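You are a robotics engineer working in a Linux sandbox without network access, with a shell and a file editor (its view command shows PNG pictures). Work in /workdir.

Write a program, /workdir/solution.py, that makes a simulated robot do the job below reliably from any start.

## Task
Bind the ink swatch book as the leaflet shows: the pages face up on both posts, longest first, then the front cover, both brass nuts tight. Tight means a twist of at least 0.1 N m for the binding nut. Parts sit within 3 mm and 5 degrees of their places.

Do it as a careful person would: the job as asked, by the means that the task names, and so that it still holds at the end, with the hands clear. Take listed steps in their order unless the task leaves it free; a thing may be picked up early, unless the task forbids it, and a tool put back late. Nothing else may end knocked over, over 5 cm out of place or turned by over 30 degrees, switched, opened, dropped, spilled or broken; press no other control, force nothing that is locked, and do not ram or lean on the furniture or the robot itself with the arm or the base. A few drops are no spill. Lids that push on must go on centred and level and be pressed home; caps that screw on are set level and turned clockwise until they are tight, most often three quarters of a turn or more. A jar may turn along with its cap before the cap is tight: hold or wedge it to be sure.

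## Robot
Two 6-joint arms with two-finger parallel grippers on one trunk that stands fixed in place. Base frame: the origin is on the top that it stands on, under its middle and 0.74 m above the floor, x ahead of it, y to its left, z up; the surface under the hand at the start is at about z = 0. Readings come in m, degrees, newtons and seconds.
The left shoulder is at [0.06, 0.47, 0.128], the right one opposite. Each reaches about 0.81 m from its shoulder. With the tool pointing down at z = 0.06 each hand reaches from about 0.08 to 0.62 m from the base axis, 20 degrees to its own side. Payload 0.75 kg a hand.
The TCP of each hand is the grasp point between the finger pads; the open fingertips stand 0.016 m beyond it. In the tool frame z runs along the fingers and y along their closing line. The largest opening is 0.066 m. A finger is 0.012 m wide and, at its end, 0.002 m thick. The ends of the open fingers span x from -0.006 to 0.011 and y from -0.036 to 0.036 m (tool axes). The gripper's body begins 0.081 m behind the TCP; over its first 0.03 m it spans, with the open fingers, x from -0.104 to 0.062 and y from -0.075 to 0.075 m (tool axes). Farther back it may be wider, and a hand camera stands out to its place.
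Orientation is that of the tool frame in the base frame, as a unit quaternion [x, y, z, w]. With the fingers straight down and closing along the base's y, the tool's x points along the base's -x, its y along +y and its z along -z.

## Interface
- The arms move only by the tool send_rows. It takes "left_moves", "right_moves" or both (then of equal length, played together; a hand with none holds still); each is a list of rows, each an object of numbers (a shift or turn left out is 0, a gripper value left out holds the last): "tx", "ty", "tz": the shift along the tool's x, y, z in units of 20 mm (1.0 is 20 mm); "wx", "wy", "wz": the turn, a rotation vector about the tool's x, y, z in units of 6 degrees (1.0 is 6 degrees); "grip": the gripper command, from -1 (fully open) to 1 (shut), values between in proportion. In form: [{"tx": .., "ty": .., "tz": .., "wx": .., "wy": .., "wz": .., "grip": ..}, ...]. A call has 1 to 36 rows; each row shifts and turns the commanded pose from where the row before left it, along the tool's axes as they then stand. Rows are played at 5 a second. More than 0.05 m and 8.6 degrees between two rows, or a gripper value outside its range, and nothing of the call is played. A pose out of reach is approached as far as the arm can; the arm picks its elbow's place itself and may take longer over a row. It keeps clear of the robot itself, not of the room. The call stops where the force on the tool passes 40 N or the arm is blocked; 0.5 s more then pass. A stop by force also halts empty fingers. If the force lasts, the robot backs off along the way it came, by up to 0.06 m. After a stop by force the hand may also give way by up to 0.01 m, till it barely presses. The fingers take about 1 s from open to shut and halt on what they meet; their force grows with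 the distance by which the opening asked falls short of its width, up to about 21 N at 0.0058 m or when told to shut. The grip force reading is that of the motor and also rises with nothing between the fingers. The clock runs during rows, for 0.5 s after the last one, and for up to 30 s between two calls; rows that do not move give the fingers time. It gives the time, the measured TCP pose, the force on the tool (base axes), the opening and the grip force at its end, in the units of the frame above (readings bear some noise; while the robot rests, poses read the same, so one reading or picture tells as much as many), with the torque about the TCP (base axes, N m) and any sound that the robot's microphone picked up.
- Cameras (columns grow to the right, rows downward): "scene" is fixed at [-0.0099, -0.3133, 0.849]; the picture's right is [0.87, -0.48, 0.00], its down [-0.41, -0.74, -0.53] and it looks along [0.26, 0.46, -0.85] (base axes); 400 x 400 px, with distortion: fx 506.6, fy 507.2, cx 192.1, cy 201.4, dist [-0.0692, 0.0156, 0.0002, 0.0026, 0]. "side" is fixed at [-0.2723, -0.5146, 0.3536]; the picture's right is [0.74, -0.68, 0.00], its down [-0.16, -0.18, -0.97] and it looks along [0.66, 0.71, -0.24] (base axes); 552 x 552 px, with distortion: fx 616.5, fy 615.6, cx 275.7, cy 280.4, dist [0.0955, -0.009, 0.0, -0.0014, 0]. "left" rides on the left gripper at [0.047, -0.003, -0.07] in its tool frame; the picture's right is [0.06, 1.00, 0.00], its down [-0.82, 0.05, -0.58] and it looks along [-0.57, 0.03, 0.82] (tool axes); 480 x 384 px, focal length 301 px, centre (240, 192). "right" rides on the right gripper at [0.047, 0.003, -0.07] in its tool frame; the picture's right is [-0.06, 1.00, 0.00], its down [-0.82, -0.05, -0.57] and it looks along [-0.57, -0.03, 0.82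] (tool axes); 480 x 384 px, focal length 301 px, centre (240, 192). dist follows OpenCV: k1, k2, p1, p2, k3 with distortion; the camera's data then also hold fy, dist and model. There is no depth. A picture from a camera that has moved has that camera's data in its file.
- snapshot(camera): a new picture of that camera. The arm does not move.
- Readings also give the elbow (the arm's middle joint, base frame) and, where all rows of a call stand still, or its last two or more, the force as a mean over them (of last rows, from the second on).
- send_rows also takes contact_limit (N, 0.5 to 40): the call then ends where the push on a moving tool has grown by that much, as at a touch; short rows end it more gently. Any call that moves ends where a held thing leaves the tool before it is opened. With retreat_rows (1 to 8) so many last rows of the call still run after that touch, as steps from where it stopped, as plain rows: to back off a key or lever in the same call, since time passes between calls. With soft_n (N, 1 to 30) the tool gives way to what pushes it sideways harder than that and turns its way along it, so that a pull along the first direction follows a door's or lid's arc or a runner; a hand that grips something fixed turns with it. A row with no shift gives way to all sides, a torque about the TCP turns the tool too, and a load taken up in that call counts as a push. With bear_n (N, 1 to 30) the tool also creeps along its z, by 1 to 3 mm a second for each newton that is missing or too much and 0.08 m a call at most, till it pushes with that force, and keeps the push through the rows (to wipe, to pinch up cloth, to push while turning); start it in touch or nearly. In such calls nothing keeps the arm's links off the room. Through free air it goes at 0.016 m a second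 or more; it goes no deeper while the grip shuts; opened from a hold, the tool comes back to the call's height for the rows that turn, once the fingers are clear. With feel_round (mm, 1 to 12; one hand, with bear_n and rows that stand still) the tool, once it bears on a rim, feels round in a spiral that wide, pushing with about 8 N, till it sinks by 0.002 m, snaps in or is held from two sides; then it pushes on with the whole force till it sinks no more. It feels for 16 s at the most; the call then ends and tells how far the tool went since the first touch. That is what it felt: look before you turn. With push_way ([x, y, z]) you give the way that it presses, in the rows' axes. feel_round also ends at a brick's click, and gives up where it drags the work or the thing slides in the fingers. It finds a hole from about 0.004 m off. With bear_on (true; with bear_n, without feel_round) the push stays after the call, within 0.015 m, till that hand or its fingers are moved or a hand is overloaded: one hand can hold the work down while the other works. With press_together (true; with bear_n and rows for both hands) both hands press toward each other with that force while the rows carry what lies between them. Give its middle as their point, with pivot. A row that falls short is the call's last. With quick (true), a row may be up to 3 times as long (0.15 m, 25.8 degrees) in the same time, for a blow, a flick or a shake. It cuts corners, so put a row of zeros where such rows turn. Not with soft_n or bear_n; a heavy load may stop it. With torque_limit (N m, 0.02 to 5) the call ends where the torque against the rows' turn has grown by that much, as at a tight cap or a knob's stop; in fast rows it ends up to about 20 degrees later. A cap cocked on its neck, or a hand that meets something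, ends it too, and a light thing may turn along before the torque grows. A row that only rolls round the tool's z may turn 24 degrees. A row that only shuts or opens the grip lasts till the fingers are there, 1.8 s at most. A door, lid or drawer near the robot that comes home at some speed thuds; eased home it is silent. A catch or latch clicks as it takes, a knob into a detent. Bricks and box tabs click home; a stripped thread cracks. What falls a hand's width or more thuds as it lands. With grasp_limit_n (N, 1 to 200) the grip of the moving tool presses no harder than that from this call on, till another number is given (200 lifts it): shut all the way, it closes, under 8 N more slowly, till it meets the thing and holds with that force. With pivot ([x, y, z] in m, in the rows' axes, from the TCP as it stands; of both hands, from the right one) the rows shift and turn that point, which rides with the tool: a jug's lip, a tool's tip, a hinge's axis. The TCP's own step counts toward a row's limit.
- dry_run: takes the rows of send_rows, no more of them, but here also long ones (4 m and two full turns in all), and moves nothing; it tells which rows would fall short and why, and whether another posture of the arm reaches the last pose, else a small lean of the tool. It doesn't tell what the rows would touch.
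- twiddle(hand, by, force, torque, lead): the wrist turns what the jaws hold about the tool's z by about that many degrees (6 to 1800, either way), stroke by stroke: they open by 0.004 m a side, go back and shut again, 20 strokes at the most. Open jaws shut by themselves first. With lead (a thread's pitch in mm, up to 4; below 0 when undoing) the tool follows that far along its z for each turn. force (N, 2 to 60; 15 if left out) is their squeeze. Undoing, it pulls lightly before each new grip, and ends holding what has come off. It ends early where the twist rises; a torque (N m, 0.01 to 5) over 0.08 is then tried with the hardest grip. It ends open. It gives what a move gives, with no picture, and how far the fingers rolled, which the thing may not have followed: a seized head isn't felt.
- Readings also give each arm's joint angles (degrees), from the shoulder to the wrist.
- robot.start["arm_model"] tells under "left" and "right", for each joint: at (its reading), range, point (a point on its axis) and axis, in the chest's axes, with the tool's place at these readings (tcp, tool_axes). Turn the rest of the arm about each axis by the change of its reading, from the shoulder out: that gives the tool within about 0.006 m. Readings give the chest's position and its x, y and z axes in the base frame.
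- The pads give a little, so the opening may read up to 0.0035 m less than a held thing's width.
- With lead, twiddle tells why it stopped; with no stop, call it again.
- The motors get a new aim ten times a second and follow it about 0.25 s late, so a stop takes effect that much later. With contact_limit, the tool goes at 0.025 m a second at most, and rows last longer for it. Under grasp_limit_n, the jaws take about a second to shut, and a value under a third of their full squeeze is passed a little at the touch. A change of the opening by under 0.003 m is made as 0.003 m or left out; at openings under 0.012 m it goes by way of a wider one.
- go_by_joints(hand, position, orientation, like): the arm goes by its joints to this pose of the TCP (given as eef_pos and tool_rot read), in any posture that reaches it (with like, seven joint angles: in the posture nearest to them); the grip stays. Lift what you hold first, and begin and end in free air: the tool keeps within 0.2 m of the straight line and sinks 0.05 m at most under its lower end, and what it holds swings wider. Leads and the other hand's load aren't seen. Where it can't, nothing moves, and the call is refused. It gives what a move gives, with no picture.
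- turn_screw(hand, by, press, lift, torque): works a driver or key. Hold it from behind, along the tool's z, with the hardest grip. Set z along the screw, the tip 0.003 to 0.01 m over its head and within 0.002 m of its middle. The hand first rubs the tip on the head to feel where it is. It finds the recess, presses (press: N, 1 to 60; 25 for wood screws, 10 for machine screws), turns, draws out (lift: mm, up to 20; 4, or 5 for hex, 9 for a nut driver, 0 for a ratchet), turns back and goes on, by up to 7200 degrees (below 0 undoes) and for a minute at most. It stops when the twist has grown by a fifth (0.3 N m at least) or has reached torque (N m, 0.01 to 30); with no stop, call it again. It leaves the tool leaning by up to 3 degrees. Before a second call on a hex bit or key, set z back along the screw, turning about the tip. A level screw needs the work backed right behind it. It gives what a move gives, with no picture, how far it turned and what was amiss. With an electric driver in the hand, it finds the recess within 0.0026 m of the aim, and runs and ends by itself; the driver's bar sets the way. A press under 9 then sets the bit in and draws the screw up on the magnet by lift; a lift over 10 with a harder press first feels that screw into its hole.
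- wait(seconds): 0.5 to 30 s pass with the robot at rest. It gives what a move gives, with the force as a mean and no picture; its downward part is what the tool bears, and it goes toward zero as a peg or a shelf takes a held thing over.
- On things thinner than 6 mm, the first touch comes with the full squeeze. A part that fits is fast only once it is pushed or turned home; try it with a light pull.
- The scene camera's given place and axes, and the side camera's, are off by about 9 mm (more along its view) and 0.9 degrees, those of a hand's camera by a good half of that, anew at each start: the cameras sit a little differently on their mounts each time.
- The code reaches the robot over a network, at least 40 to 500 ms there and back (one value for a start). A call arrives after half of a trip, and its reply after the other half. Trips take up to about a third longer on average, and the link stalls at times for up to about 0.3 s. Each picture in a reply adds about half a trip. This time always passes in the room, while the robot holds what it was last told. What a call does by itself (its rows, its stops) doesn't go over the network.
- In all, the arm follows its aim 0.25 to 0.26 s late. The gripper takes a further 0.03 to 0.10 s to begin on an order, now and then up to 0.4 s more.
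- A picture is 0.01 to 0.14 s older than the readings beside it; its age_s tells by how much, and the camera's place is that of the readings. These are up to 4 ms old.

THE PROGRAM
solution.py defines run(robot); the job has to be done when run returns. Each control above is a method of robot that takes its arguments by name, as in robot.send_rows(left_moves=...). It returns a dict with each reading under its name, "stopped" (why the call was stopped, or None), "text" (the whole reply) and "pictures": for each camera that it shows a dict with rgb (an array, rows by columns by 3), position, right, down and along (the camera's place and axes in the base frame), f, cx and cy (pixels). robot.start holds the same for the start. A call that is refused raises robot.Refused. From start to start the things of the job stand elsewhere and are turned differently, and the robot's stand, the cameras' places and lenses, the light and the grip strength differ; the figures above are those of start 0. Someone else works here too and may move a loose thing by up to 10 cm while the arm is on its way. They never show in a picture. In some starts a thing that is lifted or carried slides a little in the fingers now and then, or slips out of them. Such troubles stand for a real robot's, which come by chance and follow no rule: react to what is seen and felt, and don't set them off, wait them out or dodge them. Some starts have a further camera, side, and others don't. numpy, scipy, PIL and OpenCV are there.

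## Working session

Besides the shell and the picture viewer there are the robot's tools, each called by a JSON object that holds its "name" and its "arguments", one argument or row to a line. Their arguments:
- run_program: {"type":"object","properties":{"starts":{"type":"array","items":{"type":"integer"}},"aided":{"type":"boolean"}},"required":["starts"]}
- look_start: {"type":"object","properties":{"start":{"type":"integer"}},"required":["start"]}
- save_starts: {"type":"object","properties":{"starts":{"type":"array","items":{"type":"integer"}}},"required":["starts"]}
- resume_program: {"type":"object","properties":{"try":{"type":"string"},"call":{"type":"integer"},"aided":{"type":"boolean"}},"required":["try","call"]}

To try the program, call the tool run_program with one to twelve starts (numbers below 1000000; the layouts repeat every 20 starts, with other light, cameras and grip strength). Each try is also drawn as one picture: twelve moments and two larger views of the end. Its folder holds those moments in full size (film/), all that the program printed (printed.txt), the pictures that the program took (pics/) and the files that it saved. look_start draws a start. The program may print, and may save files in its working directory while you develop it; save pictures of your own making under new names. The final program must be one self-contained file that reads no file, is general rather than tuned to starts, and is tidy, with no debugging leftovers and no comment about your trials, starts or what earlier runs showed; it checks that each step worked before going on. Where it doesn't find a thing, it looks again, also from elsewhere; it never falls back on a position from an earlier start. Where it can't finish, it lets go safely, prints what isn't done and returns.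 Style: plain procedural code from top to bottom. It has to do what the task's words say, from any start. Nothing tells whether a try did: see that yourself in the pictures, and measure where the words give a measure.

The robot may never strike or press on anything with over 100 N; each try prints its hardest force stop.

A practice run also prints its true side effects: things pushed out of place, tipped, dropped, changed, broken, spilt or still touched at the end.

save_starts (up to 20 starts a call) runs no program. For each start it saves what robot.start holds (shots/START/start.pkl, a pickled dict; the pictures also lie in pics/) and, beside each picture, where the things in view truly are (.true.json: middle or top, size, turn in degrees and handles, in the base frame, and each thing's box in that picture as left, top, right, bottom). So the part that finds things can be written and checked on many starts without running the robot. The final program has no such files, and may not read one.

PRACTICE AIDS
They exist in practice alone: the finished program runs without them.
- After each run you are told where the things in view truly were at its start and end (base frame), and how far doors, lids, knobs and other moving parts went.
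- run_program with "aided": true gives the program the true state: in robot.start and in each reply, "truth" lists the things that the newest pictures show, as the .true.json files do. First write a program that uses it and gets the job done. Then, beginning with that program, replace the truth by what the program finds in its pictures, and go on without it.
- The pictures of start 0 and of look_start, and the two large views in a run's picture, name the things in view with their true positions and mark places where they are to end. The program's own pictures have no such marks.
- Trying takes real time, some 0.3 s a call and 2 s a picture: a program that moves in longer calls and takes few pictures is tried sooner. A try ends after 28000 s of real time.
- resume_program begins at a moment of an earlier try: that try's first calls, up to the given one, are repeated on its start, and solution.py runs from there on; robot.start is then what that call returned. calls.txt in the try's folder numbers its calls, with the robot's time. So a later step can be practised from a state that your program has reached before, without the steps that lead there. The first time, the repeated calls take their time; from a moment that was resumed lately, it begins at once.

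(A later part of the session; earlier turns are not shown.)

```bash
cd /workdir && cat src/d_look.py
```

```text
# ---------------------------------------------------------------- getting about

TRAVEL_HEIGHT = 70 * MM


def raised(place, height):
    return pose((0, 0, height)) @ place


def rise(arm):
    here = tool_at(arm)
    if here[2, 3] < TRAVEL_HEIGHT - 8 * MM:
        move(arm, raised(here, TRAVEL_HEIGHT - here[2, 3]), 10 * MM)


def travel(arm, target):
    """Go to a pose by way of a height that clears the posts."""
    rise(arm)
    above = raised(target, max(0, TRAVEL_HEIGHT - target[2, 3]))
    stops = [above] if target[2, 3] >= TRAVEL_HEIGHT else [above, target]
    joints = posture_for(arm, above)
    if joints is not None and abs(joints - arm["joints"]).max() > 75 * DEG:
        halfway = tool_at(arm, (joints + arm["joints"]) / 2)
        halfway[:3, 3] = (tool_at(arm)[:3, 3] + above[:3, 3]) / 2
        stops.insert(0, halfway)
    for stop in stops:
        if move(arm, stop):
            raise Unfinished(f"the {arm['hand']} arm was stopped on its way")


def park(arm):
    if not arm["parked"]:
        side = arm["side"]
        travel(arm, inv(arm["book"]) @ tool_down((0.30, 0.42 * side, 0.2), -90 * DEG * side, 20 * DEG))
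        arm["parked"] = True


def facing(arm):
    """The heading along the book that points away from the arm's shoulder."""
    return 0 if arm["side"] > 0 else np.pi


def first_in_reach(arm, targets):
    return next((target for target in targets if posture_for(arm, target) is not None), None)


def call_up(arms, arm):
    """Give this arm the room to itself, and let it learn its errors if it has not yet."""
    for other in arms:
        if other is not arm:
            park(other)
    arm["parked"] = False
    if not arm["fixes"]:
        calibrate(arm)


# ---------------------------------------------------------------- finding the book

def camera_from_jig(arm, view, radius, turn):
    """The camera's pose in the book's frame, from the jig around the back cover; None if unseen."""
    camera = camera_at(arm)
    spread = spread_of(10, 10, 3, 5)
    for _, guess in search_model(view, camera, MODELS["jig"], 0.0, (82 * MM, 0), radius,
                                 np.arange(-turn, turn + 1, 3) * DEG):
        placed, _, jig = fit_model(view, inv(camera) @ guess, MODELS["jig"], spread)
        for reach in (8, 4):
            placed, _, board = fit_model(view, placed, MODELS["board"], spread, reach)
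        dprint(arm['hand'], 'jig', jig.sum(), round(jig.mean(), 2), board.sum(), round(board.mean(), 2), difference(camera, inv(placed)) / U6)
        if jig.sum() >= 16 and jig.mean() > 0.7 and board.sum() > 40 and board.mean() > 0.4:
            return inv(placed)
    return None


def find_book(arms):
    """Find the book with the left hand's camera and give both arms its rough place."""
    left, right = arms
    park(right)
    for x, y in ((0.30, 0.12), (0.27, 0.02), (0.30, 0.24), (0.22, 0.12)):
        left["book"] = yawed((x, y + 0.08, BOARD_TOP), -90 * DEG)
        travel(left, tool_down((0.08, 0, 0.23), 0, 30 * DEG))
        camera = camera_from_jig(left, take_view(left), 0.2, 45)
        if camera is not None:
            book = left["book"] @ camera_at(left) @ inv(camera)
            left["book"] = yawed((book[0, 3], book[1, 3], BOARD_TOP), yaw_of(book))
            learn(left, camera)
            calibrate(left)
            right["book"] = left["book"] @ pose(left["errors"][:3], left["errors"][3:6])
            return
    raise Unfinished("the back cover was not found")


def calibrate(arm):
    """Look at the jig from several postures, then find the fingertips in those pictures."""
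    side = arm["side"]
    pictures = []
    for x, y, z, swing, lean in ((0, 0, 130, 0, 30), (30, 20, 90, 35, 20), (30, 20, 90, 80, 0),
                                 (0, 0, 100, 130, 5), (0, 0, 80, 60, 30), (-20, 0, 80, 0, 5),
                                 (-30, 0, 75, 0, 25)):
        target = first_in_reach(arm, [tool_down(np.array([82 + side * (x - back), y, z]) * MM,
                                                facing(arm) - side * swing * DEG, lean * DEG)
                                      for back in (15, 40, 65, 90, 115)])
        if target is not None:
            travel(arm, target)
            view = take_view(arm)
            pictures.append(view["picture"]["rgb"])
            camera = camera_from_jig(arm, view, 50 * MM, 12)
            if camera is not None:
                learn(arm, camera)
    if len(arm["fixes"]) < 3:
        raise Unfinished(f"the {arm['hand']} hand could not see the back cover well")
    blend = make_view(view["picture"], np.mean(pictures, axis=0, dtype=np.float32))
    placed = inv(camera_seat(arm))
    for reach in (16, 5):
        placed, _, matched = fit_model(blend, placed, fingers_model(arm["gap"]), spread_of(3, 3, 0.4, 0.4), reach)
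    dprint('fingers', round(matched.mean(), 2), (placed @ camera_seat(arm))[:3, 3] / MM, turn_of(placed @ camera_seat(arm)) / DEG)
    if matched.mean() > 0.6:
        arm["seat"] = inv(placed)
        arm["errors"][12:18] = 0
        arm["doubt"][12:18] = spread_of(0.15, 0.15, 0.2, 0.2)
        estimate_errors(arm)
    e = arm['errors']; dprint('ERR off', e[6:12] / DEG, 'seat', e[12:15] * 1e3, e[15:18] / DEG, 'sag', e[18:] / DEG)


def take_bearings(arm, view):
    """Correct the arm's idea of its place by the board's grid. Returns whether the grid was seen."""
    camera = camera_at(arm)
    placed, _, matched = fit_model(view, inv(camera), MODELS["board"], spread_of(3, 3, 0.5, 0.5), 9)
    miss = difference(tool_at(arm), inv(placed) @ inv(camera_seat(arm)))
    dprint('    grid', matched.sum(), round(matched.mean(), 2), miss / U6); dlog('fit', T=placed, model='board')
    if matched.sum() < 9 or matched.mean() < 0.45 or norm(miss[:3]) > 5 * MM:
        return False
    anchor(arm, inv(placed))
    return True


# ---------------------------------------------------------------- finding the parts

def model_of(name, placed):
    """A part's model for a view of it. A nut's wall hides its top rim on the side facing the camera."""
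    model = MODELS[name].copy()
    if name == "nut":
        toward = inv(placed)[:3, 3] - model[:, :3]
        facing_rim = (norm(model[:, :2], axis=1) > 5 * MM) & ((toward * model[:, 6:9]).sum(axis=1) < 0)
        model[facing_rim, 2] = -NUT_WALL
    return model


def middle_of(name, place):
    return apply(place, (SHEETS.get(name, 0) / 2 * MM, 0, 0))


def sight(arm, view, name, guess, spread, reach=12, rolls=(0,)):
    """The pose of a part that lies near the guess, rolled by one of these angles; or None."""
    if name == "nut":
        guess, spread = pose(guess[:3, 3]), np.r_[spread[:3], [0.3 * DEG] * 3]
    camera = camera_at(arm)
    best, most = None, 0.35 * len(MODELS[name])
    for angle in rolls:
        placed = inv(camera) @ guess @ pose(turn=(angle * DEG, 0, 0))
        for radius in (reach, 6, 4) if len(rolls) > 1 else (reach, 4):
            placed, pieces, matched = fit_model(view, placed, model_of(name, placed), spread, radius)
        crosswise = matched[abs(pieces[:, 6]) > 0.5 * MM]
        dprint('    see', name, matched.sum(), round(matched.mean(), 2), crosswise.sum(), len(crosswise), difference(guess, camera @ placed) / U6); dlog('fit', T=placed, model=name)
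        if (matched.sum() >= most and matched.mean() >= (0.68 if name == "nut" else 0.55)
                and crosswise.sum() >= max(7, 0.5 * len(crosswise))):
            best, most = camera @ placed, matched.sum() + 1
            if matched.mean() > 0.8:
                break
    return best


def search(arm, view, name, middle, radius, yaws):
    """The poses at which this part shows within radius of middle, the clearest first."""
    camera = camera_at(arm)
    found = []
    for score, guess in search_model(view, camera, MODELS[name], middle[2], middle, radius,
                                     [0.0] if name == "nut" else yaws):
        if score > 0.25 and all(norm(middle_of(name, guess) - middle_of(name, other)) > 20 * MM for other in found):
            dprint('   score', round(score, 2))
            place = sight(arm, view, name, guess, spread_of(5, 6, 5, 4), 8, (0,) if name == "nut" else (0, 18, -18))
            if place is None:
                continue
            if is_nut(view, inv(camera) @ place) if name == "nut" else sheet_name(view, inv(camera) @ place) == name:
                _, y, z = middle_of(name, place)
                if y < LEAFLET_FOOT and -15 * MM < z < TRAVEL_HEIGHT:
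                    found.append(place)
    return found


def look_from_above(arms, spot):
    """A picture of the board around this spot, and the arm that took it; None if none reaches."""
    for arm in sorted(arms, key=lambda arm: arm["parked"]):
        target = first_in_reach(arm, [tool_down(spot + (-back * arm["side"], 0, 0.19), facing(arm), lean * DEG)
                                      for back, lean in ((0.06, 33), (0.12, 45))])
        if target is not None:
            call_up(arms, arm)
            travel(arm, target)
            return arm, take_view(arm)
    return None, None


def look_around(arms, name, seen, wanted):
    """Look over the board until the part shows; note the other wanted parts on the way."""
    last = middle_of(name, seen.pop(name)) if name in seen else np.array([1.0, 0, 0])
    near = [(290, 60), (80, 90), (-130, 60)]
    far = [(x, y) for x in (-230, -30, 180, 390) for y in (-60, 140)]
    for group in (near, far):
        for spot in sorted((np.array([x, y, 9]) * MM for x, y in group), key=lambda spot: norm(spot - last)):
            arm, view = look_from_above(arms, spot)
            for other in wanted if view else ():
                if other not in seen:
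                    for place in search(arm, view, other, spot, 0.14, np.arange(0, 360, 4) * DEG):
                        if other == "nut" and place[2, 3] < 1.5 * NUT_HEIGHT:
                            ray = place[:3, 3] - camera_at(arm)[:3, 3]
                            place = pose(place[:3, 3] + ray * (NUT_HEIGHT - place[2, 3]) / ray[2])
                        if other != "nut" or norm(HOLES * MM - place[:2, 3], axis=1).min() > 13 * MM:
                            seen.setdefault(other, place)
                            dprint('FOUND', other, place[:3, 3] / MM, yaw_of(place) / DEG, tilt_of(place) / DEG)
            if name in seen:
                return
    raise Unfinished(f"the {name} was not found")
```

```bash
cd /workdir && cat src/e_sheets.py
```

```text
# ---------------------------------------------------------------- taking hold of parts

def look_closely(arm, name, place, grip):
    """Hover over a part. Returns its pose as seen from there, or None if it is gone."""
    middle = middle_of(name, place)
    level = yawed(middle, yaw_of(place)) @ pose(-middle_of(name, np.eye(4)))
    travel(arm, raised(level @ grip, 45 * MM))
    found = search(arm, take_view(arm), name, middle, 25 * MM, yaw_of(place) + np.arange(-12, 13, 3) * DEG)
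    return found[0] if found else None


def approach(arm, name, place, grip):
    """Lower the open fingers around a part, looking on the way. Returns its pose if they got there."""
    if norm(difference(tool_at(arm), place @ grip)[3:]) > 8 * DEG:
        travel(arm, raised(place @ grip, 45 * MM))
    for height in (18, 8, 3, 0):
        short = step_down(arm, place @ grip, height * MM)
        if is_pressing(arm) and short + height * MM > 7 * MM:
            dprint('  blocked', height, short / MM)
            return None
        if height in (18, 3):
            place = sight(arm, take_view(arm), name, place, spread_of(3, 3, 2, 2))
            if place is None:
                return None
    for _ in range(3):
        miss = tool_at(arm)[:3, 3] - (place @ grip)[:3, 3]
        dprint('  grasp miss', miss / MM)
        if is_pressing(arm):
            dprint('  resting')
            step_down(arm, place @ grip, miss[2])
            break
        if abs(miss[2]) < 0.8 * MM and norm(miss[:2]) < 2 * MM:
            break
        step_down(arm, place @ grip, 0.3 * miss[2])
    return place


def in_hand(arm, view, name, held):
    """The held part's pose in the tool's frame, seen anew; None if it is no longer there."""
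    guess = tool_at(arm) @ held
    place = sight(arm, view, name, guess, spread_of(3, 3, 3, 3))
    if place is None:
        found = search(arm, view, name, middle_of(name, guess), 20 * MM,
                       yaw_of(guess) + np.arange(-9, 10, 3) * DEG)
        place = found[0] if found else None
    return None if place is None else inv(tool_at(arm)) @ place


def track(arm, name, held):
    """Look at the board and the held part. Returns the part's pose in the tool's frame, or None."""
    if arm["gap"] < (15 if name == "nut" else 45) * MM:
        return None
    view = take_view(arm)
    held = in_hand(arm, view, name, held)
    if held is not None:
        low, high = MODELS[name].min(axis=0) - 2 * MM, MODELS[name].max(axis=0) + 2 * MM
        depth = NUT_HEIGHT if name == "nut" else SHEET_THICKNESS
        corners = [(x, y, z) for x in (low[0], high[0]) for y in (low[1], high[1]) for z in (0, -depth)]
        take_bearings(arm, hide(view, apply(inv(camera_seat(arm)) @ held, corners)))
    return held


# ---------------------------------------------------------------- the sheets

SHEET_FORCE = 14
FINGERTIPS = np.array([(x, y, 16) for x in (8.4, -1.55) for y in (-26, 26)]) * MM


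def seat_of(name):
    """The height of a sheet's top face in the bound book."""
    return (list(SHEETS).index(name) + 2) * SHEET_THICKNESS


def grip_on_sheet(name, place, heading, lean, shift):
    """The tool's pose in a sheet's frame, across its long edges.

    The tips reach below it where there is room, but not so far that they would
    land on the stack before the sheet is past the posts' shoulders.
    """
    on_rails = abs(middle_of(name, place)[2] - RAIL_TOP - SHEET_THICKNESS) < 2.5 * MM and tilt_of(place) < 3 * DEG
    overhang = min(4.5 * MM if on_rails else MM, POST_SHOULDER + 0.7 * MM - seat_of(name))
    tool = tool_down((0, 0, 0), heading, lean)
    tips = apply(tool, FINGERTIPS)
    along = (SHEETS[name] / 2 - 6 * np.cos(heading) + shift) * MM
    return pose((along - tips[:, 0].mean(), 0, -SHEET_THICKNESS - overhang - tips[:, 2].min())) @ tool


def choose_grip(arms, name, place, shift):
    """An arm and a grip that reach both the sheet and the posts."""
    ways = [(0, 25), (0, 10), (np.pi, 10), (np.pi, 0), (np.pi, 25)]
    if tilt_of(place) > 8 * DEG or middle_of(name, place)[2] < 7 * MM:
        ways.insert(4, ways.pop(0))
    for turn, lean in ways:
        choices = []
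        for arm in arms:
            grip = grip_on_sheet(name, place, facing(arm) + turn, lean * DEG, shift)
            postures = [posture_for(arm, raised(at @ grip, height))
                        for at in (place, np.eye(4)) for height in (0, TRAVEL_HEIGHT)]
            if all(joints is not None for joints in postures):
                bend = min(joints[2] for joints in postures) + (0 if arm["parked"] else 10 * DEG)
                choices.append((bend, arm, grip))
        if choices:
            return max(choices, key=lambda choice: choice[0])[1:]
    raise Unfinished(f"the {name} sheet is out of reach")


def hole_offsets(place):
    """Where a sheet's holes are, counted from the feet of the posts."""
    holes = np.c_[HOLES * MM, (0, 0)]
    return apply(place, holes) - holes


def is_on_posts(place):
    offsets = hole_offsets(place)
    return norm(offsets[:, :2], axis=1).max() < 2.7 * MM and offsets[:, 2].max() < POST_TOP + MM


def is_seated(name, place):
    return (is_on_posts(place) and abs(hole_offsets(place)[:, 2] - seat_of(name)).max() < 2.5 * MM
            and tilt_of(place) < 3 * DEG)


def thread_sheet(arm, name, held):
    """Lower the held sheet over both posts to just above its seat. Returns whether it got there.

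    It may catch on the posts' tips or shoulders: it is then lifted and lowered anew.
    """
    clear = POST_TOP + SHEET_THICKNESS + 2 * MM
    if not is_on_posts(tool_at(arm) @ held):
        rise(arm)
        held = track(arm, name, held)
        if held is None:
            return False
        travel(arm, pose((0, 0, clear + 13 * MM)) @ inv(held))
    for _ in range(60):
        held = track(arm, name, held)
        if held is None:
            return False
        place = tool_at(arm) @ held
        offsets = hole_offsets(place)
        height, miss = offsets[:, 2].max(), norm(offsets[:, :2], axis=1).max()
        overhang = -apply(inv(held), FINGERTIPS)[:, 2].min() - SHEET_THICKNESS
        release = seat_of(name) + max(overhang, 0)
        dprint('  holes', offsets.ravel() / MM, 'rel', round(release / MM, 1), arm['reply'][arm['hand'] + '_ft_force'])
        on_shoulder = height > POST_SHOULDER + SHEET_THICKNESS - MM > release + MM
        if is_on_posts(place) and height < release + 2 * MM and not on_shoulder:
            return True
        if is_pressing(arm) and height < clear + MM:
            dprint('   CAUGHT')
            aim = height + 4 * MM
        elif not is_on_posts(place) and height < clear + 3 * MM and miss > 1.3 * MM:
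            aim = max(clear + 4 * MM, height + 3 * MM)
        else:
            aim = max(height - 4.5 * MM, release - 0.5 * MM)
        dprint('   aim', round(aim / MM, 1))
        step_down(arm, inv(held), aim)
    return False


def bind_sheet(arms, name, seen):
    """Put one sheet on the posts and see that it lies there."""
    order = list(SHEETS)
    for shift in (0, 0, 0, -20, 20, 0, -30, 30):
        if name not in seen:
            look_around(arms, name, seen, order[order.index(name):])
        arm, grip = choose_grip(arms, name, seen[name], shift)
        dprint('=====', name, arm['hand'], shift, round(tilt_of(grip) / DEG))
        call_up(arms, arm)
        place = look_closely(arm, name, seen[name], grip)
        if place is not None and is_seated(name, place):
            return
        if place is not None:
            grip = choose_grip([arm], name, place, shift)[1]
            place = approach(arm, name, place, grip)
        if place is not None:
            taken_at = tool_at(arm)
            set_grip(arm, 0, SHEET_FORCE)
            dprint('  gap', arm['gap'])
            threaded = thread_sheet(arm, name, inv(taken_at) @ place)
            if not threaded and arm["gap"] > 45 * MM and tool_at(arm)[2, 3] > POST_TOP:
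                dprint('  PUT BACK')
                travel(arm, raised(taken_at, 4 * MM))
            set_grip(arm, OPEN)
            place = None
            if threaded:
                place = sight(arm, take_view(arm), name, pose((0, 0, seat_of(name))), spread_of(3, 5, 5, 2),
                              rolls=(0, 10, 20))
        rise(arm)
        if place is None:
            look_around(arms, name, seen, [name])
            continue
        dprint('  seated', is_seated(name, place), hole_offsets(place).ravel() / MM, seat_of(name), tilt_of(place) / DEG)
        if is_seated(name, place):
            return
        seen[name] = place
    raise Unfinished(f"the {name} sheet could not be put on the posts")
```

```bash
cd /workdir && cat src/f_nuts.py exp_main.py src/dev.py
```

```text
# ---------------------------------------------------------------- the nuts

NUT_OPENING = 40 * MM
NUT_SEAT = 8 * SHEET_THICKNESS + NUT_HEIGHT
TURNING_HEIGHT = NUT_SEAT + 8 * MM
WRIST_END = 155 * DEG
SNUG, TIGHT, TIGHT_ENOUGH = 0.07, 0.15, 0.11


def choose_nut_grip(arms, place, post):
    """An arm, and its upright grip on the nut, that reach both the nut and the post."""
    for arm in arms:
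        grip = tool_down((0, 0, 5 * MM), facing(arm) - 20 * DEG * arm["side"], 0)
        if all(posture_for(arm, pose(at + (0, 0, height)) @ grip) is not None
               for at in (place[:3, 3], post + (0, 0, NUT_SEAT)) for height in (0, 50 * MM)):
            return arm, grip
    raise Unfinished("a nut is out of reach")


def lower_nut(arm, held, grip, post):
    """Slip the held nut over the post's tip. Returns whether it went on."""
    resting = post + (0, 0, POST_TOP + NUT_HEIGHT)
    upright = pose(resting - grip[:3, 3]) @ grip
    for _ in range(5):
        travel(arm, raised(upright @ pose(-held[:3, 3]), 15 * MM))
        for height in (9, 5, 2, -1, -4, -4, "feel", None):
            held = track(arm, "nut", held)
            if held is None:
                return False
            offset = (tool_at(arm) @ held)[:3, 3] - resting
            dprint('  nut', height, offset / MM, held[:3, 3] / MM, arm['reply'][arm['hand'] + '_ft_force'])
            if offset[2] < -2.5 * MM and norm(offset[:2]) < 2 * MM:
                return True
            if height == "feel":
                play(arm, [arm["command"]] * 3, bear_n=6, feel_round=3)
                dprint('  felt', arm['reply']['stopped'])
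            elif height is None or height < 0 and norm(offset[:2]) > 2.5 * MM:
                break
            else:
                step_down(arm, upright @ pose(-held[:3, 3]), height * MM)
    return False


def nut_on_post(arm, post, height):
    """Look at the post: the middle of the top of the nut on it, or None."""
    view = take_view(arm)
    take_bearings(arm, view)
    guess = pose(post + (0, 0, height))
    place = sight(arm, view, "nut", guess, spread_of(1, 3, 1, 1))
    for place in [place] if place is not None else search(arm, view, "nut", guess[:3, 3], 12 * MM, [0]):
        if norm(place[:2, 3] - post[:2]) < 3 * MM:
            return place[:3, 3]
    return None


def roll(arm, angle, step, **options):
    """Turn the wrist alone, clockwise from above. Returns why it was stopped, if it was."""
    count = int(np.ceil(abs(angle) / step))
    return play(arm, [arm["command"] @ pose(turn=(0, 0, angle * (i + 1) / count)) for i in range(count)], **options)


def centre_on_nut(arm, post, height):
    """Bring the open fingers around the nut on the post. Returns the height of its top, or None."""
    top = nut_on_post(arm, post, height)
    for _ in range(3):
        here = tool_at(arm)
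        target = tool_down((*post[:2], TURNING_HEIGHT), yaw_of(here), 0)
        miss = here[:3, 3] - target[:3, 3]
        dprint('   centre', miss / MM, None if top is None else top / MM)
        if norm(miss[:2]) < 1.7 * MM and abs(miss[2]) < 2 * MM:
            break
        step_down(arm, target, 0.3 * miss[2])
    return None if top is None else top[2]


def stroke(arm, post, height, angle, step, twist):
    """Grip the nut and turn it until it resists with this twist. Returns its height and whether it did."""
    if arm["joints"][5] - angle < -WRIST_END:
        roll(arm, arm["joints"][5] - WRIST_END, 23 * DEG)
    height = centre_on_nut(arm, post, height) or height
    set_grip(arm, 0)
    if abs(arm["gap"] - 22.5 * MM) > 3 * MM:
        raise Unfinished("a nut is no longer on its post")
    start, wrist = arm["command"], arm["joints"][5]
    stopped = roll(arm, angle, step, torque_limit=twist)
    resisted = "torque" in str(stopped)
    dprint('  stroke', round(height / MM, 1), resisted, round(arm['joints'][5] / DEG), arm['gap'], arm['reply'][arm['hand'] + '_ft_force'], arm['reply'][arm['hand'] + '_torque'], (tool_at(arm)[:3, 3] - post) / MM)
    set_grip(arm, NUT_OPENING)
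    if stopped:
        dprint('   stop:', stopped[:70])
        play(arm, [start @ pose(turn=(0, 0, wrist - arm["joints"][5]))] * 2)
    return height, resisted


def run_down(arm, post):
    """Spin the nut down the thread until it bears on the cover."""
    height = NUT_SEAT + 5 * MM
    for _ in range(18):
        height, resisted = stroke(arm, post, height, 300 * DEG, 20 * DEG, SNUG)
        if resisted and height < NUT_SEAT + 2.5 * MM:
            return
    raise Unfinished("a nut did not run down its thread")


def tighten(arm, post):
    """Short strokes until the nut holds against the full twist."""
    for twist in [TIGHT] * 6 + [TIGHT_ENOUGH] * 2:
        if stroke(arm, post, NUT_SEAT, 30 * DEG, 5 * DEG, twist)[1]:
            return
    raise Unfinished("a nut did not come tight")


def go_to_nut(arm, post):
    """Come down around a nut that is on its post."""
    target = tool_down((*post[:2], TURNING_HEIGHT), facing(arm) - 20 * DEG * arm["side"], 0)
    travel(arm, raised(target, 25 * MM))
    set_grip(arm, NUT_OPENING)
    take_bearings(arm, take_view(arm))
    for height in (14, 6, 2):
        step_down(arm, target, height * MM)


def fit_nut(arms, post, seen):
    """Put a loose nut on the post and screw it tight. Returns the arm that did."""
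    seen["nut"] = pose((82 * MM, 85 * MM, 0))
    for _ in range(6):
        look_around(arms, "nut", seen, ["nut"])
        arm, grip = choose_nut_grip(arms, seen["nut"], post)
        dprint('===== nut', arm['hand'])
        call_up(arms, arm)
        set_grip(arm, NUT_OPENING)
        place = look_closely(arm, "nut", seen["nut"], grip)
        if place is not None:
            place = approach(arm, "nut", place, grip)
        if place is not None:
            taken_at = tool_at(arm)
            set_grip(arm, 0)
            dprint('  gap', arm['gap'])
            if arm["gap"] > 18 * MM:
                rise(arm)
                held = in_hand(arm, take_view(arm), "nut", inv(taken_at) @ place)
                if held is not None and lower_nut(arm, held, grip, post):
                    set_grip(arm, NUT_OPENING)
                    if nut_on_post(arm, post, NUT_SEAT + 5 * MM) is not None:
                        run_down(arm, post)
                        tighten(arm, post)
                        return arm
                elif arm["gap"] > 18 * MM:
                    dprint('  PUT BACK')
                    travel(arm, raised(taken_at, 4 * MM))
            set_grip(arm, NUT_OPENING)
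        rise(arm)
        set_grip(arm, OPEN)
    raise Unfinished("a nut could not be put on its post")


def st(arms): dlog('state', arms=[{k: (v if not isinstance(v, (np.ndarray, list)) else v.copy()) for k, v in a.items() if k not in ('robot', 'reply')} for a in arms])


def do_nuts(arms, seen):
    posts = np.c_[HOLES * MM, (0, 0)]
    users = []
    for post in posts:
        users.append(fit_nut(arms, post, seen))
        rise(users[-1])
        set_grip(users[-1], OPEN)
        st(arms)
    for arm, post in zip(users, posts):
        call_up(arms, arm)
        dprint('===== recheck')
        go_to_nut(arm, post)
        tighten(arm, post)
        rise(arm)
    for arm in arms:
        park(arm)
    dprint('DONE')


def run(robot):
    arms = [make_arm(robot, hand) for hand in ("left", "right")]
    seen = {}
    find_book(arms)
    for name in SHEETS:
        st(arms)
        bind_sheet(arms, name, seen)
    st(arms)
    do_nuts(arms, seen)
import pickle as _pickle, traceback as _tb, builtins as _b
LOG=[]
U6=np.repeat([MM,DEG],3)
_TXT=[]
def dprint(*a):
    _TXT.append('[%d] '%sum(e['kind']=='call' for e in LOG)+' '.join(str(x) for x in a))
class _Proxy:
    def __init__(s,r): s.r=r; s.start=r.start; s.Refused=r.Refused
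    def __getattr__(s,n):
        f=getattr(s.r,n)
        def g(**k):
            r=f(**k); LOG.append(dict(kind='call',name=n,args=k,r=r)); return r
        return g
def dlog(kind,**k): LOG.append(dict(kind=kind,**k))
def print(*a):
    dprint('PRINT',*a); _b.print(*a)
_run=run
def run(robot):
    np.set_printoptions(precision=2,suppress=True,linewidth=200)
    LOG.append(dict(kind='start',r=robot.start))
    try: _run(_Proxy(robot))
    except Exception: print(_tb.format_exc())
    finally:
        _pickle.dump(LOG,open('log.pkl','wb')); open('dev.txt','w').write('\n'.join(_TXT)+'\n')
```

```bash
cd /workdir && cat sumr.py && python3 sumr.py 024; ls runs | tail -20
```

```text
import sys,re,glob
for r in sorted(glob.glob(f'runs/{sys.argv[1]}_start*'),key=lambda r:int(r.split('start')[1])):
    out=[];c=0;lost=0
    for l in open(r+'/dev.txt'):
        m=re.match(r'\[(\d+)\] +(.*)',l)
        if not m: continue
        k,t=m.groups()
        if t.startswith('====='): 
            if c: out.append(f'c{c}')
            c=0; w=t.split()[1:]; out.append(f'|{k}:'+(w[0][:3]+w[1][0].upper()+''.join('/'+x for x in w[2:] if x not in('0','25')) if len(w)>1 else w[0][:3]))
        elif t.startswith('CAUGHT'): c+=1
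        elif t.startswith('seated False'): out.append('UNSEATED')
        elif t.startswith(('PUT','blocked','resting','felt','DONE','PRINT','LOST','RELAY','PAT')): out.append(t[:60 if t.startswith('PRINT') else 8].strip())
    print(r.split('_')[1],' '.join(out))
start1 |21:purL |63:bluL/10 c4 |128:greR c2 |206:yelL c1 |254:pinL |286:redL |318:covL |349:nutL |433:nutL resting |511:rec |525:rec DONE
start5 |22:purR |87:bluL c1 |137:greR c1 |178:yelL c1 |218:pinR c4 |275:redL c1 |318:covL |350:nutL |431:nutL felt sto |517:rec |530:rec DONE
start7 |21:purR |84:bluL |120:greR c2 |174:yelL |214:pinR |263:redL c1 |300:covL c1 |339:nutL resting |424:nutL felt sto PUT BACK |462:nutL felt Non PUT BACK |501:nutL felt sto |581:rec |599:rec DONE
start8 |21:purL c1 |82:bluL/10 |121:greR |153:greR |169:greR |208:greL/-20 |247:yelL c1 |310:pinL c2 |355:redL c3 |411:covL c1 |459:nutL resting |545:nutL |627:rec |641:rec DONE
start12 |21:purR c1 |91:bluL c1 |135:greR c1 |200:yelL |233:pinR c1 |274:redL |307:covL c1 |342:nutL |350:nutL PRINT Traceback (most recent call last):
start13 |21:purR |82:bluL c1 |124:greR c1 |177:yelL |213:pinR c1 |256:redL |289:covL UNSEATED c2 |332:covL |352:nutL |369:nutL |451:nutL felt Non |543:rec |556:rec DONE
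021_start4
021_start5
021_start6
022_start1
023_start1
023_start10
023_start11
023_start3
023_start4
023_start5
023_start6
023_start7
023_start8
023_start9
024_start1
024_start12
024_start13
024_start5
024_start7
024_start8
```

```bash
cd /workdir && grep -n "=====" runs/024_start8/dev.txt; awk '/===== green/{f=1} /===== yellow/{f=0} f' runs/024_start8/dev.txt | cut -c1-170 | head -90
```

```text
95:[21] ===== purple left 0 25
312:[82] ===== blue left 0 10
362:[121] ===== green right 0 25
404:[153] ===== green right 0 25
438:[169] ===== green right 0 25
460:[208] ===== green left -20 25
516:[247] ===== yellow left 0 25
620:[310] ===== pink left 0 25
690:[355] ===== red left 0 25
783:[411] ===== cover left 0 25
868:[459] ===== nut left
951:[545] ===== nut left
1024:[627] ===== recheck
1032:[641] ===== recheck
[121] ===== green right 0 25
[125] right jig 51 0.82 131 0.8 [-9.94 -5.03 -3.18 -1.57  2.18 -1.02]
[127] right jig 22 0.92 94 0.84 [-3.59 -0.98  1.49 -0.07  0.15  0.19]
[129] right jig 18 0.9 89 0.65 [-1.66 -0.89  0.07 -0.11 -0.05 -0.09]
[131] right jig 29 0.94 125 0.61 [-0.87  0.15  0.24  0.05 -0.07  0.04]
[133] right jig 30 0.91 114 0.72 [-1.68 -1.16 -0.07  0.02 -0.04  0.1 ]
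[136] right jig 43 0.81 177 0.47 [-4.03  0.75  1.8  -0.06  0.31 -0.02]
[138] right jig 52 0.84 169 0.53 [ 0.61 -0.37  0.73 -0.42 -0.33  0.12]
[138] fingers 1.0 [-0.83 -0.66  0.53] [-0.14  0.3  -0.22]
[138] ERR off [ 0.    0.39 -0.64 -2.19  0.99 -1.27] seat [ 0.04 -0.07  0.03] [-0.11 -0.16 -0.01] sag [ 0.59 -0.68 -0.32  0.46]
[147]    score 0.61
[147]     see green 63 0.66 17 29 [-2.06 -2.8  -4.66 -4.42 -0.76  0.53]
[147]     see green 34 0.36 12 28 [-0.07 -3.59  1.91 23.43 -3.21  1.13]
[147]     see green 63 0.66 16 29 [-4.03 -3.71 -6.59 -5.77  0.32 -0.02]
[147]    score 0.53
[147]     see green 54 0.6 10 24 [ 1.98  6.75 13.62  0.25  3.15 -1.54]
[147]     see green 53 0.58 12 25 [ 2.78  7.   13.18  9.06  2.09 -0.63]
[147]     see green 55 0.61 9 24 [-0.44  5.52 10.95 -1.79  5.03 -2.44]
[147]    score 0.5
[147]     see green 57 0.62 12 26 [-8.83  4.92 10.22 -0.87  3.41 -1.58]
[147]     see green 54 0.59 13 25 [-4.3   7.6  14.3   9.45  1.72 -0.44]
[147]     see green 41 0.55 8 21 [ 10.86  -6.41 -12.08 -10.42   4.87  -1.77]
[147]    score 0.46
[147]     see green 42 0.55 4 21 [ 3.26  0.4   1.04 -5.34  5.85 -2.56]
[147]     see green 54 0.59 13 25 [-11.76   7.85  14.88   9.71   1.43  -0.24]
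[147]     see green 41 0.55 8 21 [ 5.81 -4.38 -8.24 -8.93  5.6  -2.2 ]
[151]    score 0.5
[151]     see green 61 0.91 12 16 [-1.39  0.57  4.77  2.39  2.62 -0.08]
[151]    score 0.46
[151]     see green 55 0.81 4 16 [-3.7   0.18  7.3  -0.72  1.24 -0.37]
[151]     see green 61 0.91 12 16 [-9.35  1.23  4.39  2.53  2.5  -0.11]
[151]    score 0.4
[151]     see green 51 0.75 4 15 [-4.65 -0.31  3.97  3.3   2.96  0.03]
[151]     see green 51 0.75 4 15 [-4.42 -0.1   3.18  3.71  2.81 -0.01]
[151]     see green 36 0.51 4 16 [ -6.91   0.11  -9.98 -16.01  -4.44  -2.32]
[151]    score 0.39
[151]     see green 45 0.61 0 15 [ 0.1  -2.12 11.03 -3.26  1.03 -0.39]
[151]     see green 45 0.61 0 15 [ 0.2  -0.94  7.01 -0.9   1.09 -0.4 ]
[151]     see green 28 0.38 0 15 [  0.57  -5.4   11.79 -19.96   6.43   2.04]
[153]    score 0.86
[153]     see green 96 0.98 28 30 [-0.6  -2.73  2.61 -0.94  0.39  1.16]
[153] FOUND green [227.65 156.12  11.61] 1.1589443703061133 1.01974390732838
[153] ===== green right 0 25
[163]    score 0.52
[163]     see green 45 0.7 6 12 [ 6.13 -0.02  4.1  -4.23 -4.52  1.98]
[163]     see green 35 0.53 4 12 [-6.49  0.75  4.76 11.49 -1.99  1.38]
[163]     see green 41 0.67 5 13 [  1.73  -1.29  -0.12 -11.48   0.89   0.12]
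[163]    score 0.5
[163]     see green 45 0.7 6 12 [11.92 -0.96  1.51 -5.71 -4.36  1.85]
[163]     see green 24 0.35 7 12 [-1.64 -3.76 -7.25 14.77 -6.31  1.09]
[163]     see green 46 0.72 6 12 [ 5.17 -2.94 -4.09 -9.96 -2.61  1.1 ]
[163]    score 0.45
[163]     see green 48 0.71 5 12 [12.75 -2.67 -2.54 -5.3  -7.62  3.03]
[163]     see green 26 0.39 7 12 [ 1.71 -2.11 -3.63 14.46 -1.2  -1.8 ]
[163]     see green 48 0.67 4 15 [ 8.43 -5.07 -9.   -9.07 -8.13  2.92]
[163]    score 0.45
[163]     see green 31 0.45 5 17 [-5.02 -1.03  5.6   4.73  0.95  1.71]
[163]     see green 31 0.45 5 16 [-4.72 -2.52 -4.2   8.76  0.11  0.28]
[163]     see green 50 0.65 6 19 [  9.26  -5.31  -9.42  -6.73 -10.01   3.66]
[167]    score 0.47
[167]     see green 57 0.9 12 16 [ 1.    0.68  3.83  2.93  2.16 -0.26]
[167]    score 0.46
[167]     see green 52 0.83 5 15 [-2.66 -0.72  9.86 -2.41  0.76 -0.6 ]
[167]     see green 46 0.73 8 15 [ 2.63 -0.32 10.23 11.56 10.92  0.91]
[167]     see green 32 0.51 5 16 [ -6.66   0.99  -7.37 -15.87  -1.16  -1.24]
[167]    score 0.4
[167]     see green 32 0.33 8 30 [ 1.52 -1.32 -2.74  1.51 -8.   -1.1 ]
[167]     see green 35 0.36 10 30 [ 0.06 -0.4  -3.13 25.47  3.82 -1.58]
[167]     see green 35 0.36 9 30 [  1.29  -0.12   1.46 -24.28   6.66   0.65]
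[167]    score 0.37
[167]     see green 50 0.76 5 15 [-6.52  0.33  2.17  3.69  1.86 -0.33]
[167]     see green 49 0.74 4 15 [-6.25  0.51  1.55  4.13  1.82 -0.35]
[167]     see green 29 0.45 1 15 [ -8.9   -2.37  -0.31 -17.54   0.23  -0.65]
[169]    score 0.83
[169]     see green 97 0.99 29 30 [-1.4  -1.42  2.62 -0.83  0.46  1.15]
[169] FOUND green [226.84 155.44  11.62] 1.1477401603780644 0.94630229896993
[169] ===== green right 0 25
[206]    score 0.46
[206]     see green 58 0.91 13 16 [ 1.36  0.82  3.95  3.06  2.45 -0.06]
[206]    score 0.46
[206]     see green 55 0.83 5 16 [-3.34 -0.92  5.35  0.1   0.53 -0.61]
[206]     see green 55 0.83 5 16 [-3.33 -0.29  3.24  1.44  0.42 -0.65]
[206]     see green 26 0.43 4 15 [ -3.11   0.91   7.27 -11.98  -0.4   -0.98]
[206]    score 0.4
[206]     see green 38 0.39 12 30 [ 0.59 -0.01  2.96  0.89 -2.78 -0.93]
[206]     see green 35 0.36 9 30 [-0.35  1.26 -3.   25.28  4.49 -1.7 ]
[206]     see green 34 0.35 9 30 [  0.17   1.14   0.5  -25.73   2.98  -0.05]
[206]    score 0.38
[206]     see green 42 0.6 0 15 [ 0.02 -1.19  8.5  -2.46 -0.3  -0.92]
[206]     see green 45 0.64 0 15 [-0.02 -0.09  4.7  -0.18 -0.26 -0.89]
```

```bash
cd /workdir && cat film.py t2.py dv.py; cat runs/024_start8/printed.txt | head; ls runs/024_start8; sed -n 460,520p runs/024_start8/dev.txt | cut -c1-150
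```

```text
# usage: film.py run first last [cols scale]  -> snapshots with fits
exec(open('t2.py').read())
import sys
r,a,b=sys.argv[1],int(sys.argv[2]),int(sys.argv[3]); cols=int(sys.argv[4]) if len(sys.argv)>4 else 4; sc=float(sys.argv[5]) if len(sys.argv)>5 else 1
L=pickle.load(open(f'runs/{r}/log.pkl','rb')); k=0; out=[]
for e in L:
    if e['kind']=='call':
        k+=1
        if e['name']=='snapshot' and a<=k<=b:
            p=list(e['r']['pictures'].values())[0]; out.append([k,make_view(p,p['rgb'].astype(np.float32)),{}])
    if e['kind']=='fit' and out and out[-1][0]==k and e['model']!='board':
        out[-1][2].setdefault(e['model'],(e['T'],model_of(e['model'],e['T'])))
sheet([draw(v,list(it.values()) if len(sys.argv)<7 else []) for k,v,it in out],cols,'v/a.png',sc,[k for k,_,_ in out])
exec(''.join(l for n in ['a_base','b_vision','c_arm','d_look','e_sheets','f_nuts'] for l in open(f'src/{n}.py') if not l.strip().startswith("dlog('view'")))
from dv import *
import time,glob
np.set_printoptions(precision=2,suppress=True,linewidth=190)
U6=np.repeat([MM,DEG],3)
def dprint(*a): pass
def dlog(*a,**k): pass
NOM={'purple':(297,60,2),'blue':(-133,-38,-3),'green':(297,158,1),'yellow':(-133,158,3),'pink':(297,-38,-2),'red':(-133,60,-1),'cover':(82,160,0)}
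def nominal(n):
    u,v,y=NOM[n]; return yawed((u*MM,v*MM,12*MM),y*DEG)@pose((-SHEETS[n]/2*MM,0,0))
def lookouts(pat='runs/013_start*'):
    for r in sorted(glob.glob(pat)):
        for e in pickle.load(open(r+'/log.pkl','rb')):
            if e['kind']=='lookout':
                p=e['view']['picture']; v=make_view(p,p['rgb'].astype(np.float32)); v['free']=e['view']['free']
                yield r,e,v
def draw(view,items,s=1):
    im=np.ascontiguousarray(view['layers'][...,:3].astype(np.uint8)); im=cv2.resize(im,None,fx=s,fy=s,interpolation=cv2.INTER_CUBIC)
    for placed,model in items:
        seen,mid,ac,off,m=edge_profiles(view,placed,model,3)
        for k in range(len(seen)):
            ok=m[k].max()>.2 and abs(off[m[k].argmax()])<=.8
            d=ac[k][::-1]*[-1,1]*2
            cv2.line(im,tuple(np.int32((mid[k]-d+.5)*s)),tuple(np.int32((mid[k]+d+.5)*s)),(0,255,0) if ok else (255,0,0))
    return im
def fits(run):
    L=pickle.load(open(f'runs/{run}/log.pkl','rb')); k=0; gap={'left':.066,'right':.066}; st=L[0]['r']; v=None
    s0=pickle.load(open('shots/0/start.pkl','rb')); seat={h:inv(read_pose(q,h))@camera_of(q['pictures'][h]) for h in gap for q in [st if h in st['pictures'] else s0]}
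    for e in L:
        if e['kind']=='call':
            k+=1
            if e['name']=='snapshot':
                h=e['args']['camera']; rr=e['r']
                class R:
                    def snapshot(s,camera): return rr
                v=take_view(dict(robot=R(),hand=h,gap=gap[h],errors=np.zeros(22),seat=seat[h])); done=set()
            else:
                for hh in gap: gap[hh]=e['r'][hh+'_finger_gap']
        if e['kind']=='fit' and e['model'] not in done:
            done.add(e['model']); yield k,v,e['model'],e['T'],gap[h]
def views(run):
    L=pickle.load(open(f'runs/{run}/log.pkl','rb')); k=0; out={}
    import os
    C=pickle.load(open(f'runs/{run}/cams.pkl','rb')) if os.path.exists(f'runs/{run}/cams.pkl') else {}
    for e in L:
        if e['kind']=='call':
            k+=1; last=e
        if e['kind']=='view': C[k]=e
        if k in C and k not in out and (e['kind']=='view' or e['kind']=='call'):
            p=list(last['r']['pictures'].values())[0]; out[k]=(p,C[k])
    return out
def load_view(item):
    p,c=item; v=make_view(p,p['rgb'].astype(np.float32)); v['free']=c['free']; return v,{'camera':c['camera']}
def camera_at(arm): return arm['camera']
import pickle, numpy as np, cv2
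from PIL import Image
def sheet(ims, cols, path, scale=1.0, labels=None):
    ims=[cv2.resize(i,None,fx=scale,fy=scale,interpolation=cv2.INTER_CUBIC if scale>1 else cv2.INTER_AREA) if scale!=1 else i.copy() for i in ims]
    h=max(i.shape[0] for i in ims); w=max(i.shape[1] for i in ims)
    rows=(len(ims)+cols-1)//cols
    W=np.zeros((rows*h,cols*w,3),np.uint8)
    for k,i in enumerate(ims):
        if i.ndim==2: i=np.dstack([i]*3)
        i=np.ascontiguousarray(i)
        if labels: cv2.putText(i,str(labels[k]),(4,16),0,0.5,(0,255,255),1)
        W[(k//cols)*h:(k//cols)*h+i.shape[0],(k%cols)*w:(k%cols)*w+i.shape[1]]=i
    Image.fromarray(W).save(path)
def plot(series, size=(600,280), title=''):
    im=np.full((size[1],size[0],3),255,np.uint8); cols=[(220,0,0),(0,0,220),(0,150,0),(200,120,0),(150,0,150),(0,150,150)]
    series=[np.c_[np.arange(len(s)),s] if np.ndim(s)==1 else np.array(s) for s in series]
    a=np.concatenate(series); lo=a.min(0); hi=a.max(0)+1e-9
    for s,c in zip(series,cols*5):
        p=(s-lo)/(hi-lo)*[size[0]-60,-(size[1]-30)]+[50,size[1]-15]; p=p.astype(np.int32)
        cv2.polylines(im,[p],False,c,1,cv2.LINE_AA)
        for q in p: cv2.circle(im,tuple(int(v) for v in q),2,c,-1)
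    cv2.putText(im,'%.2f'%hi[1],(0,18),0,.4,(0,0,0)); cv2.putText(im,'%.2f'%lo[1],(0,size[1]-12),0,.4,(0,0,0)); cv2.putText(im,title,(size[0]//2,12),0,.45,(0,0,0))
    return im
calls.txt
dev.txt
film
film.png
log.pkl
pics
printed.txt
solution.py
[208] ===== green left -20 25
[211]    score 0.68
[211]     see green 70 0.93 17 21 [ 0.14  1.17 -0.52 -0.65 -0.07 -0.03]
[211]    score 0.43
[211]     see green 55 0.66 2 21 [ 3.73 -1.2  -0.32 -0.81  0.07 -0.05]
[211]     see green 40 0.47 1 22 [ 1.19 -0.87  0.31 21.52  0.17 -0.09]
[211]     see green 55 0.66 2 21 [ 3.73 -1.2  -0.32 -0.81  0.07 -0.05]
[213]     see green 65 0.9 16 21 [-0.2   0.18  0.05  0.07 -0.01 -0.08]
[216]     see green 55 0.95 14 15 [ 0.13 -0.2  -0.15  0.2  -0.21  0.06]
[217]   grasp miss [1.21 0.3  4.28]
[218]   grasp miss [1.52 0.72 2.76]
[219]   grasp miss [ 0.33  1.02 -0.71]
[220]   gap 0.0514
[222]     see green 50 0.98 14 15 [ 1.1   2.73 -0.06 -0.38  0.23 -2.29]
[222]     grid 35 0.9 [ 0.08 -1.72 -1.05 -0.12  0.07 -0.05]
[226]     see green 49 0.96 15 15 [-0.02 -0.    0.05  0.16  0.1   0.01]
[226]     grid 28 0.93 [ 0.73  0.06  1.31 -0.03 -0.03 -0.06]
[226]   holes [ 0.63  1.55 51.37  0.63  2.   50.95] rel 17.1 [1.8, 0.1, 2.6]
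[226]    aim 46.9
[228]     see green 48 0.94 14 15 [ 0.1   0.01  0.21 -0.01  0.16 -0.01]
[228]     grid 27 0.93 [-0.18 -0.01  0.05  0.01 -0.04 -0.02]
[228]   holes [ 0.43  1.06 47.51  0.42  1.48 46.72] rel 17.2 [0.9, -0.9, 3.1]
[228]    aim 43.0
[230]     see green 49 0.96 14 15 [-0.1  -0.04 -0.2  -0.15 -0.16  0.05]
[230]     grid 30 0.94 [-0.13 -0.21  0.01  0.05  0.08  0.21]
[230]   holes [ 0.36 -0.8  43.33  0.36 -0.95 43.71] rel 17.2 [1.0, -1.4, 2.2]
[230]    aim 39.2
[232]     see green 50 0.98 15 15 [-0.05 -0.02 -0.06 -0.1  -0.06  0.02]
[232]     grid 28 0.93 [ 0.11  0.27  0.04 -0.02 -0.02 -0.2 ]
[232]   holes [-0.53 -0.54 37.97 -0.53 -0.94 37.72] rel 17.2 [-0.7, 1.4, 0.5]
[232]    aim 33.5
[234]     see green 51 1.0 15 15 [ 0.06 -0.05  0.52 -0.21  0.7   0.08]
[234]     grid 26 0.93 [ 0.19  0.04  0.16 -0.05 -0.13 -0.05]
[234]   holes [ 0.02  1.02 35.01  0.02  1.51 34.17] rel 17.4 [-0.1, -0.3, 1.1]
[234]    aim 30.5
[236]     see green 48 0.94 13 15 [-0.04  0.03 -0.04  0.13 -0.01 -0.03]
[236]     grid 26 0.93 [-0.01 -0.17 -0.33  0.05  0.    0.04]
[236]   holes [ 0.74 -0.19 29.69  0.74 -0.09 29.28] rel 17.3 [-0.4, -1.5, 3.4]
[236]    aim 25.2
[238]     see green 48 0.94 13 15 [-0.04 -0.09 -1.46  0.5  -2.    0.11]
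[238]     grid 25 0.89 [ 0.04  0.13  0.18  0.05  0.05 -0.05]
[238]   holes [ 0.59 -0.18 25.63  0.53 -0.3  28.79] rel 17.0 [0.8, -0.9, 2.5]
[238]    aim 24.3
[240]     see green 49 0.96 14 15 [-0.01 -0.03 -0.8   0.26 -1.1   0.04]
[240]     grid 23 0.88 [ 0.11 -0.03  0.09 -0.09 -0.02  0.05]
[240]   holes [-1.   -0.3  21.22 -1.02  0.47 23.15] rel 16.8 [-2.0, 3.3, -1.6]
[240]    aim 18.7
[242]     see green 50 0.98 14 15 [-0.01 -0.01  0.04  0.14  0.02  0.  ]
[242]     grid 23 0.92 [ 0.   -0.09 -0.02  0.07 -0.06  0.01]
[242]   holes [-0.55 -0.19 18.49 -0.56 -0.19 19.39] rel 16.9 [-2.5, 2.7, 0.4]
[242]    aim 16.4
[244]     see green 50 0.98 14 15 [-0.01 -0.02 -0.02 -0.01 -0.03  0.02]
[244]     grid 31 0.94 [ 0.24  0.24 -0.22 -0.03  0.   -0.07]
[244]   holes [ 0.02 -0.02 17.64  0.01  0.02 18.32] rel 16.9 [-2.5, 4.7, 2.6]
[246]     see green 58 0.98 14 15 [-0.04  0.03  0.65 -0.16 -0.4  -0.16]
[247]   seated True [-0.   -0.01 12.7  -0.01 -0.22 13.26] 0.012 0.42832812826329547
[247] ===== yellow left 0 25
[250]    score 0.81
[250]     see yellow 78 0.91 18 24 [ 0.71 -0.19 -1.46 -0.24 -0.02 -0.38]
[252]     see yellow 72 0.92 17 21 [ 0.29  0.02  0.08 -0.1   0.08 -0.02]
[255]     see yellow 69 0.91 17 21 [ 0.15 -0.15  0.1   0.11 -0.03 -0.1 ]
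```

```bash
cd /workdir && python3 film.py 024_start8 138 212 4 0.75 && echo ok
```

```text
ok
```

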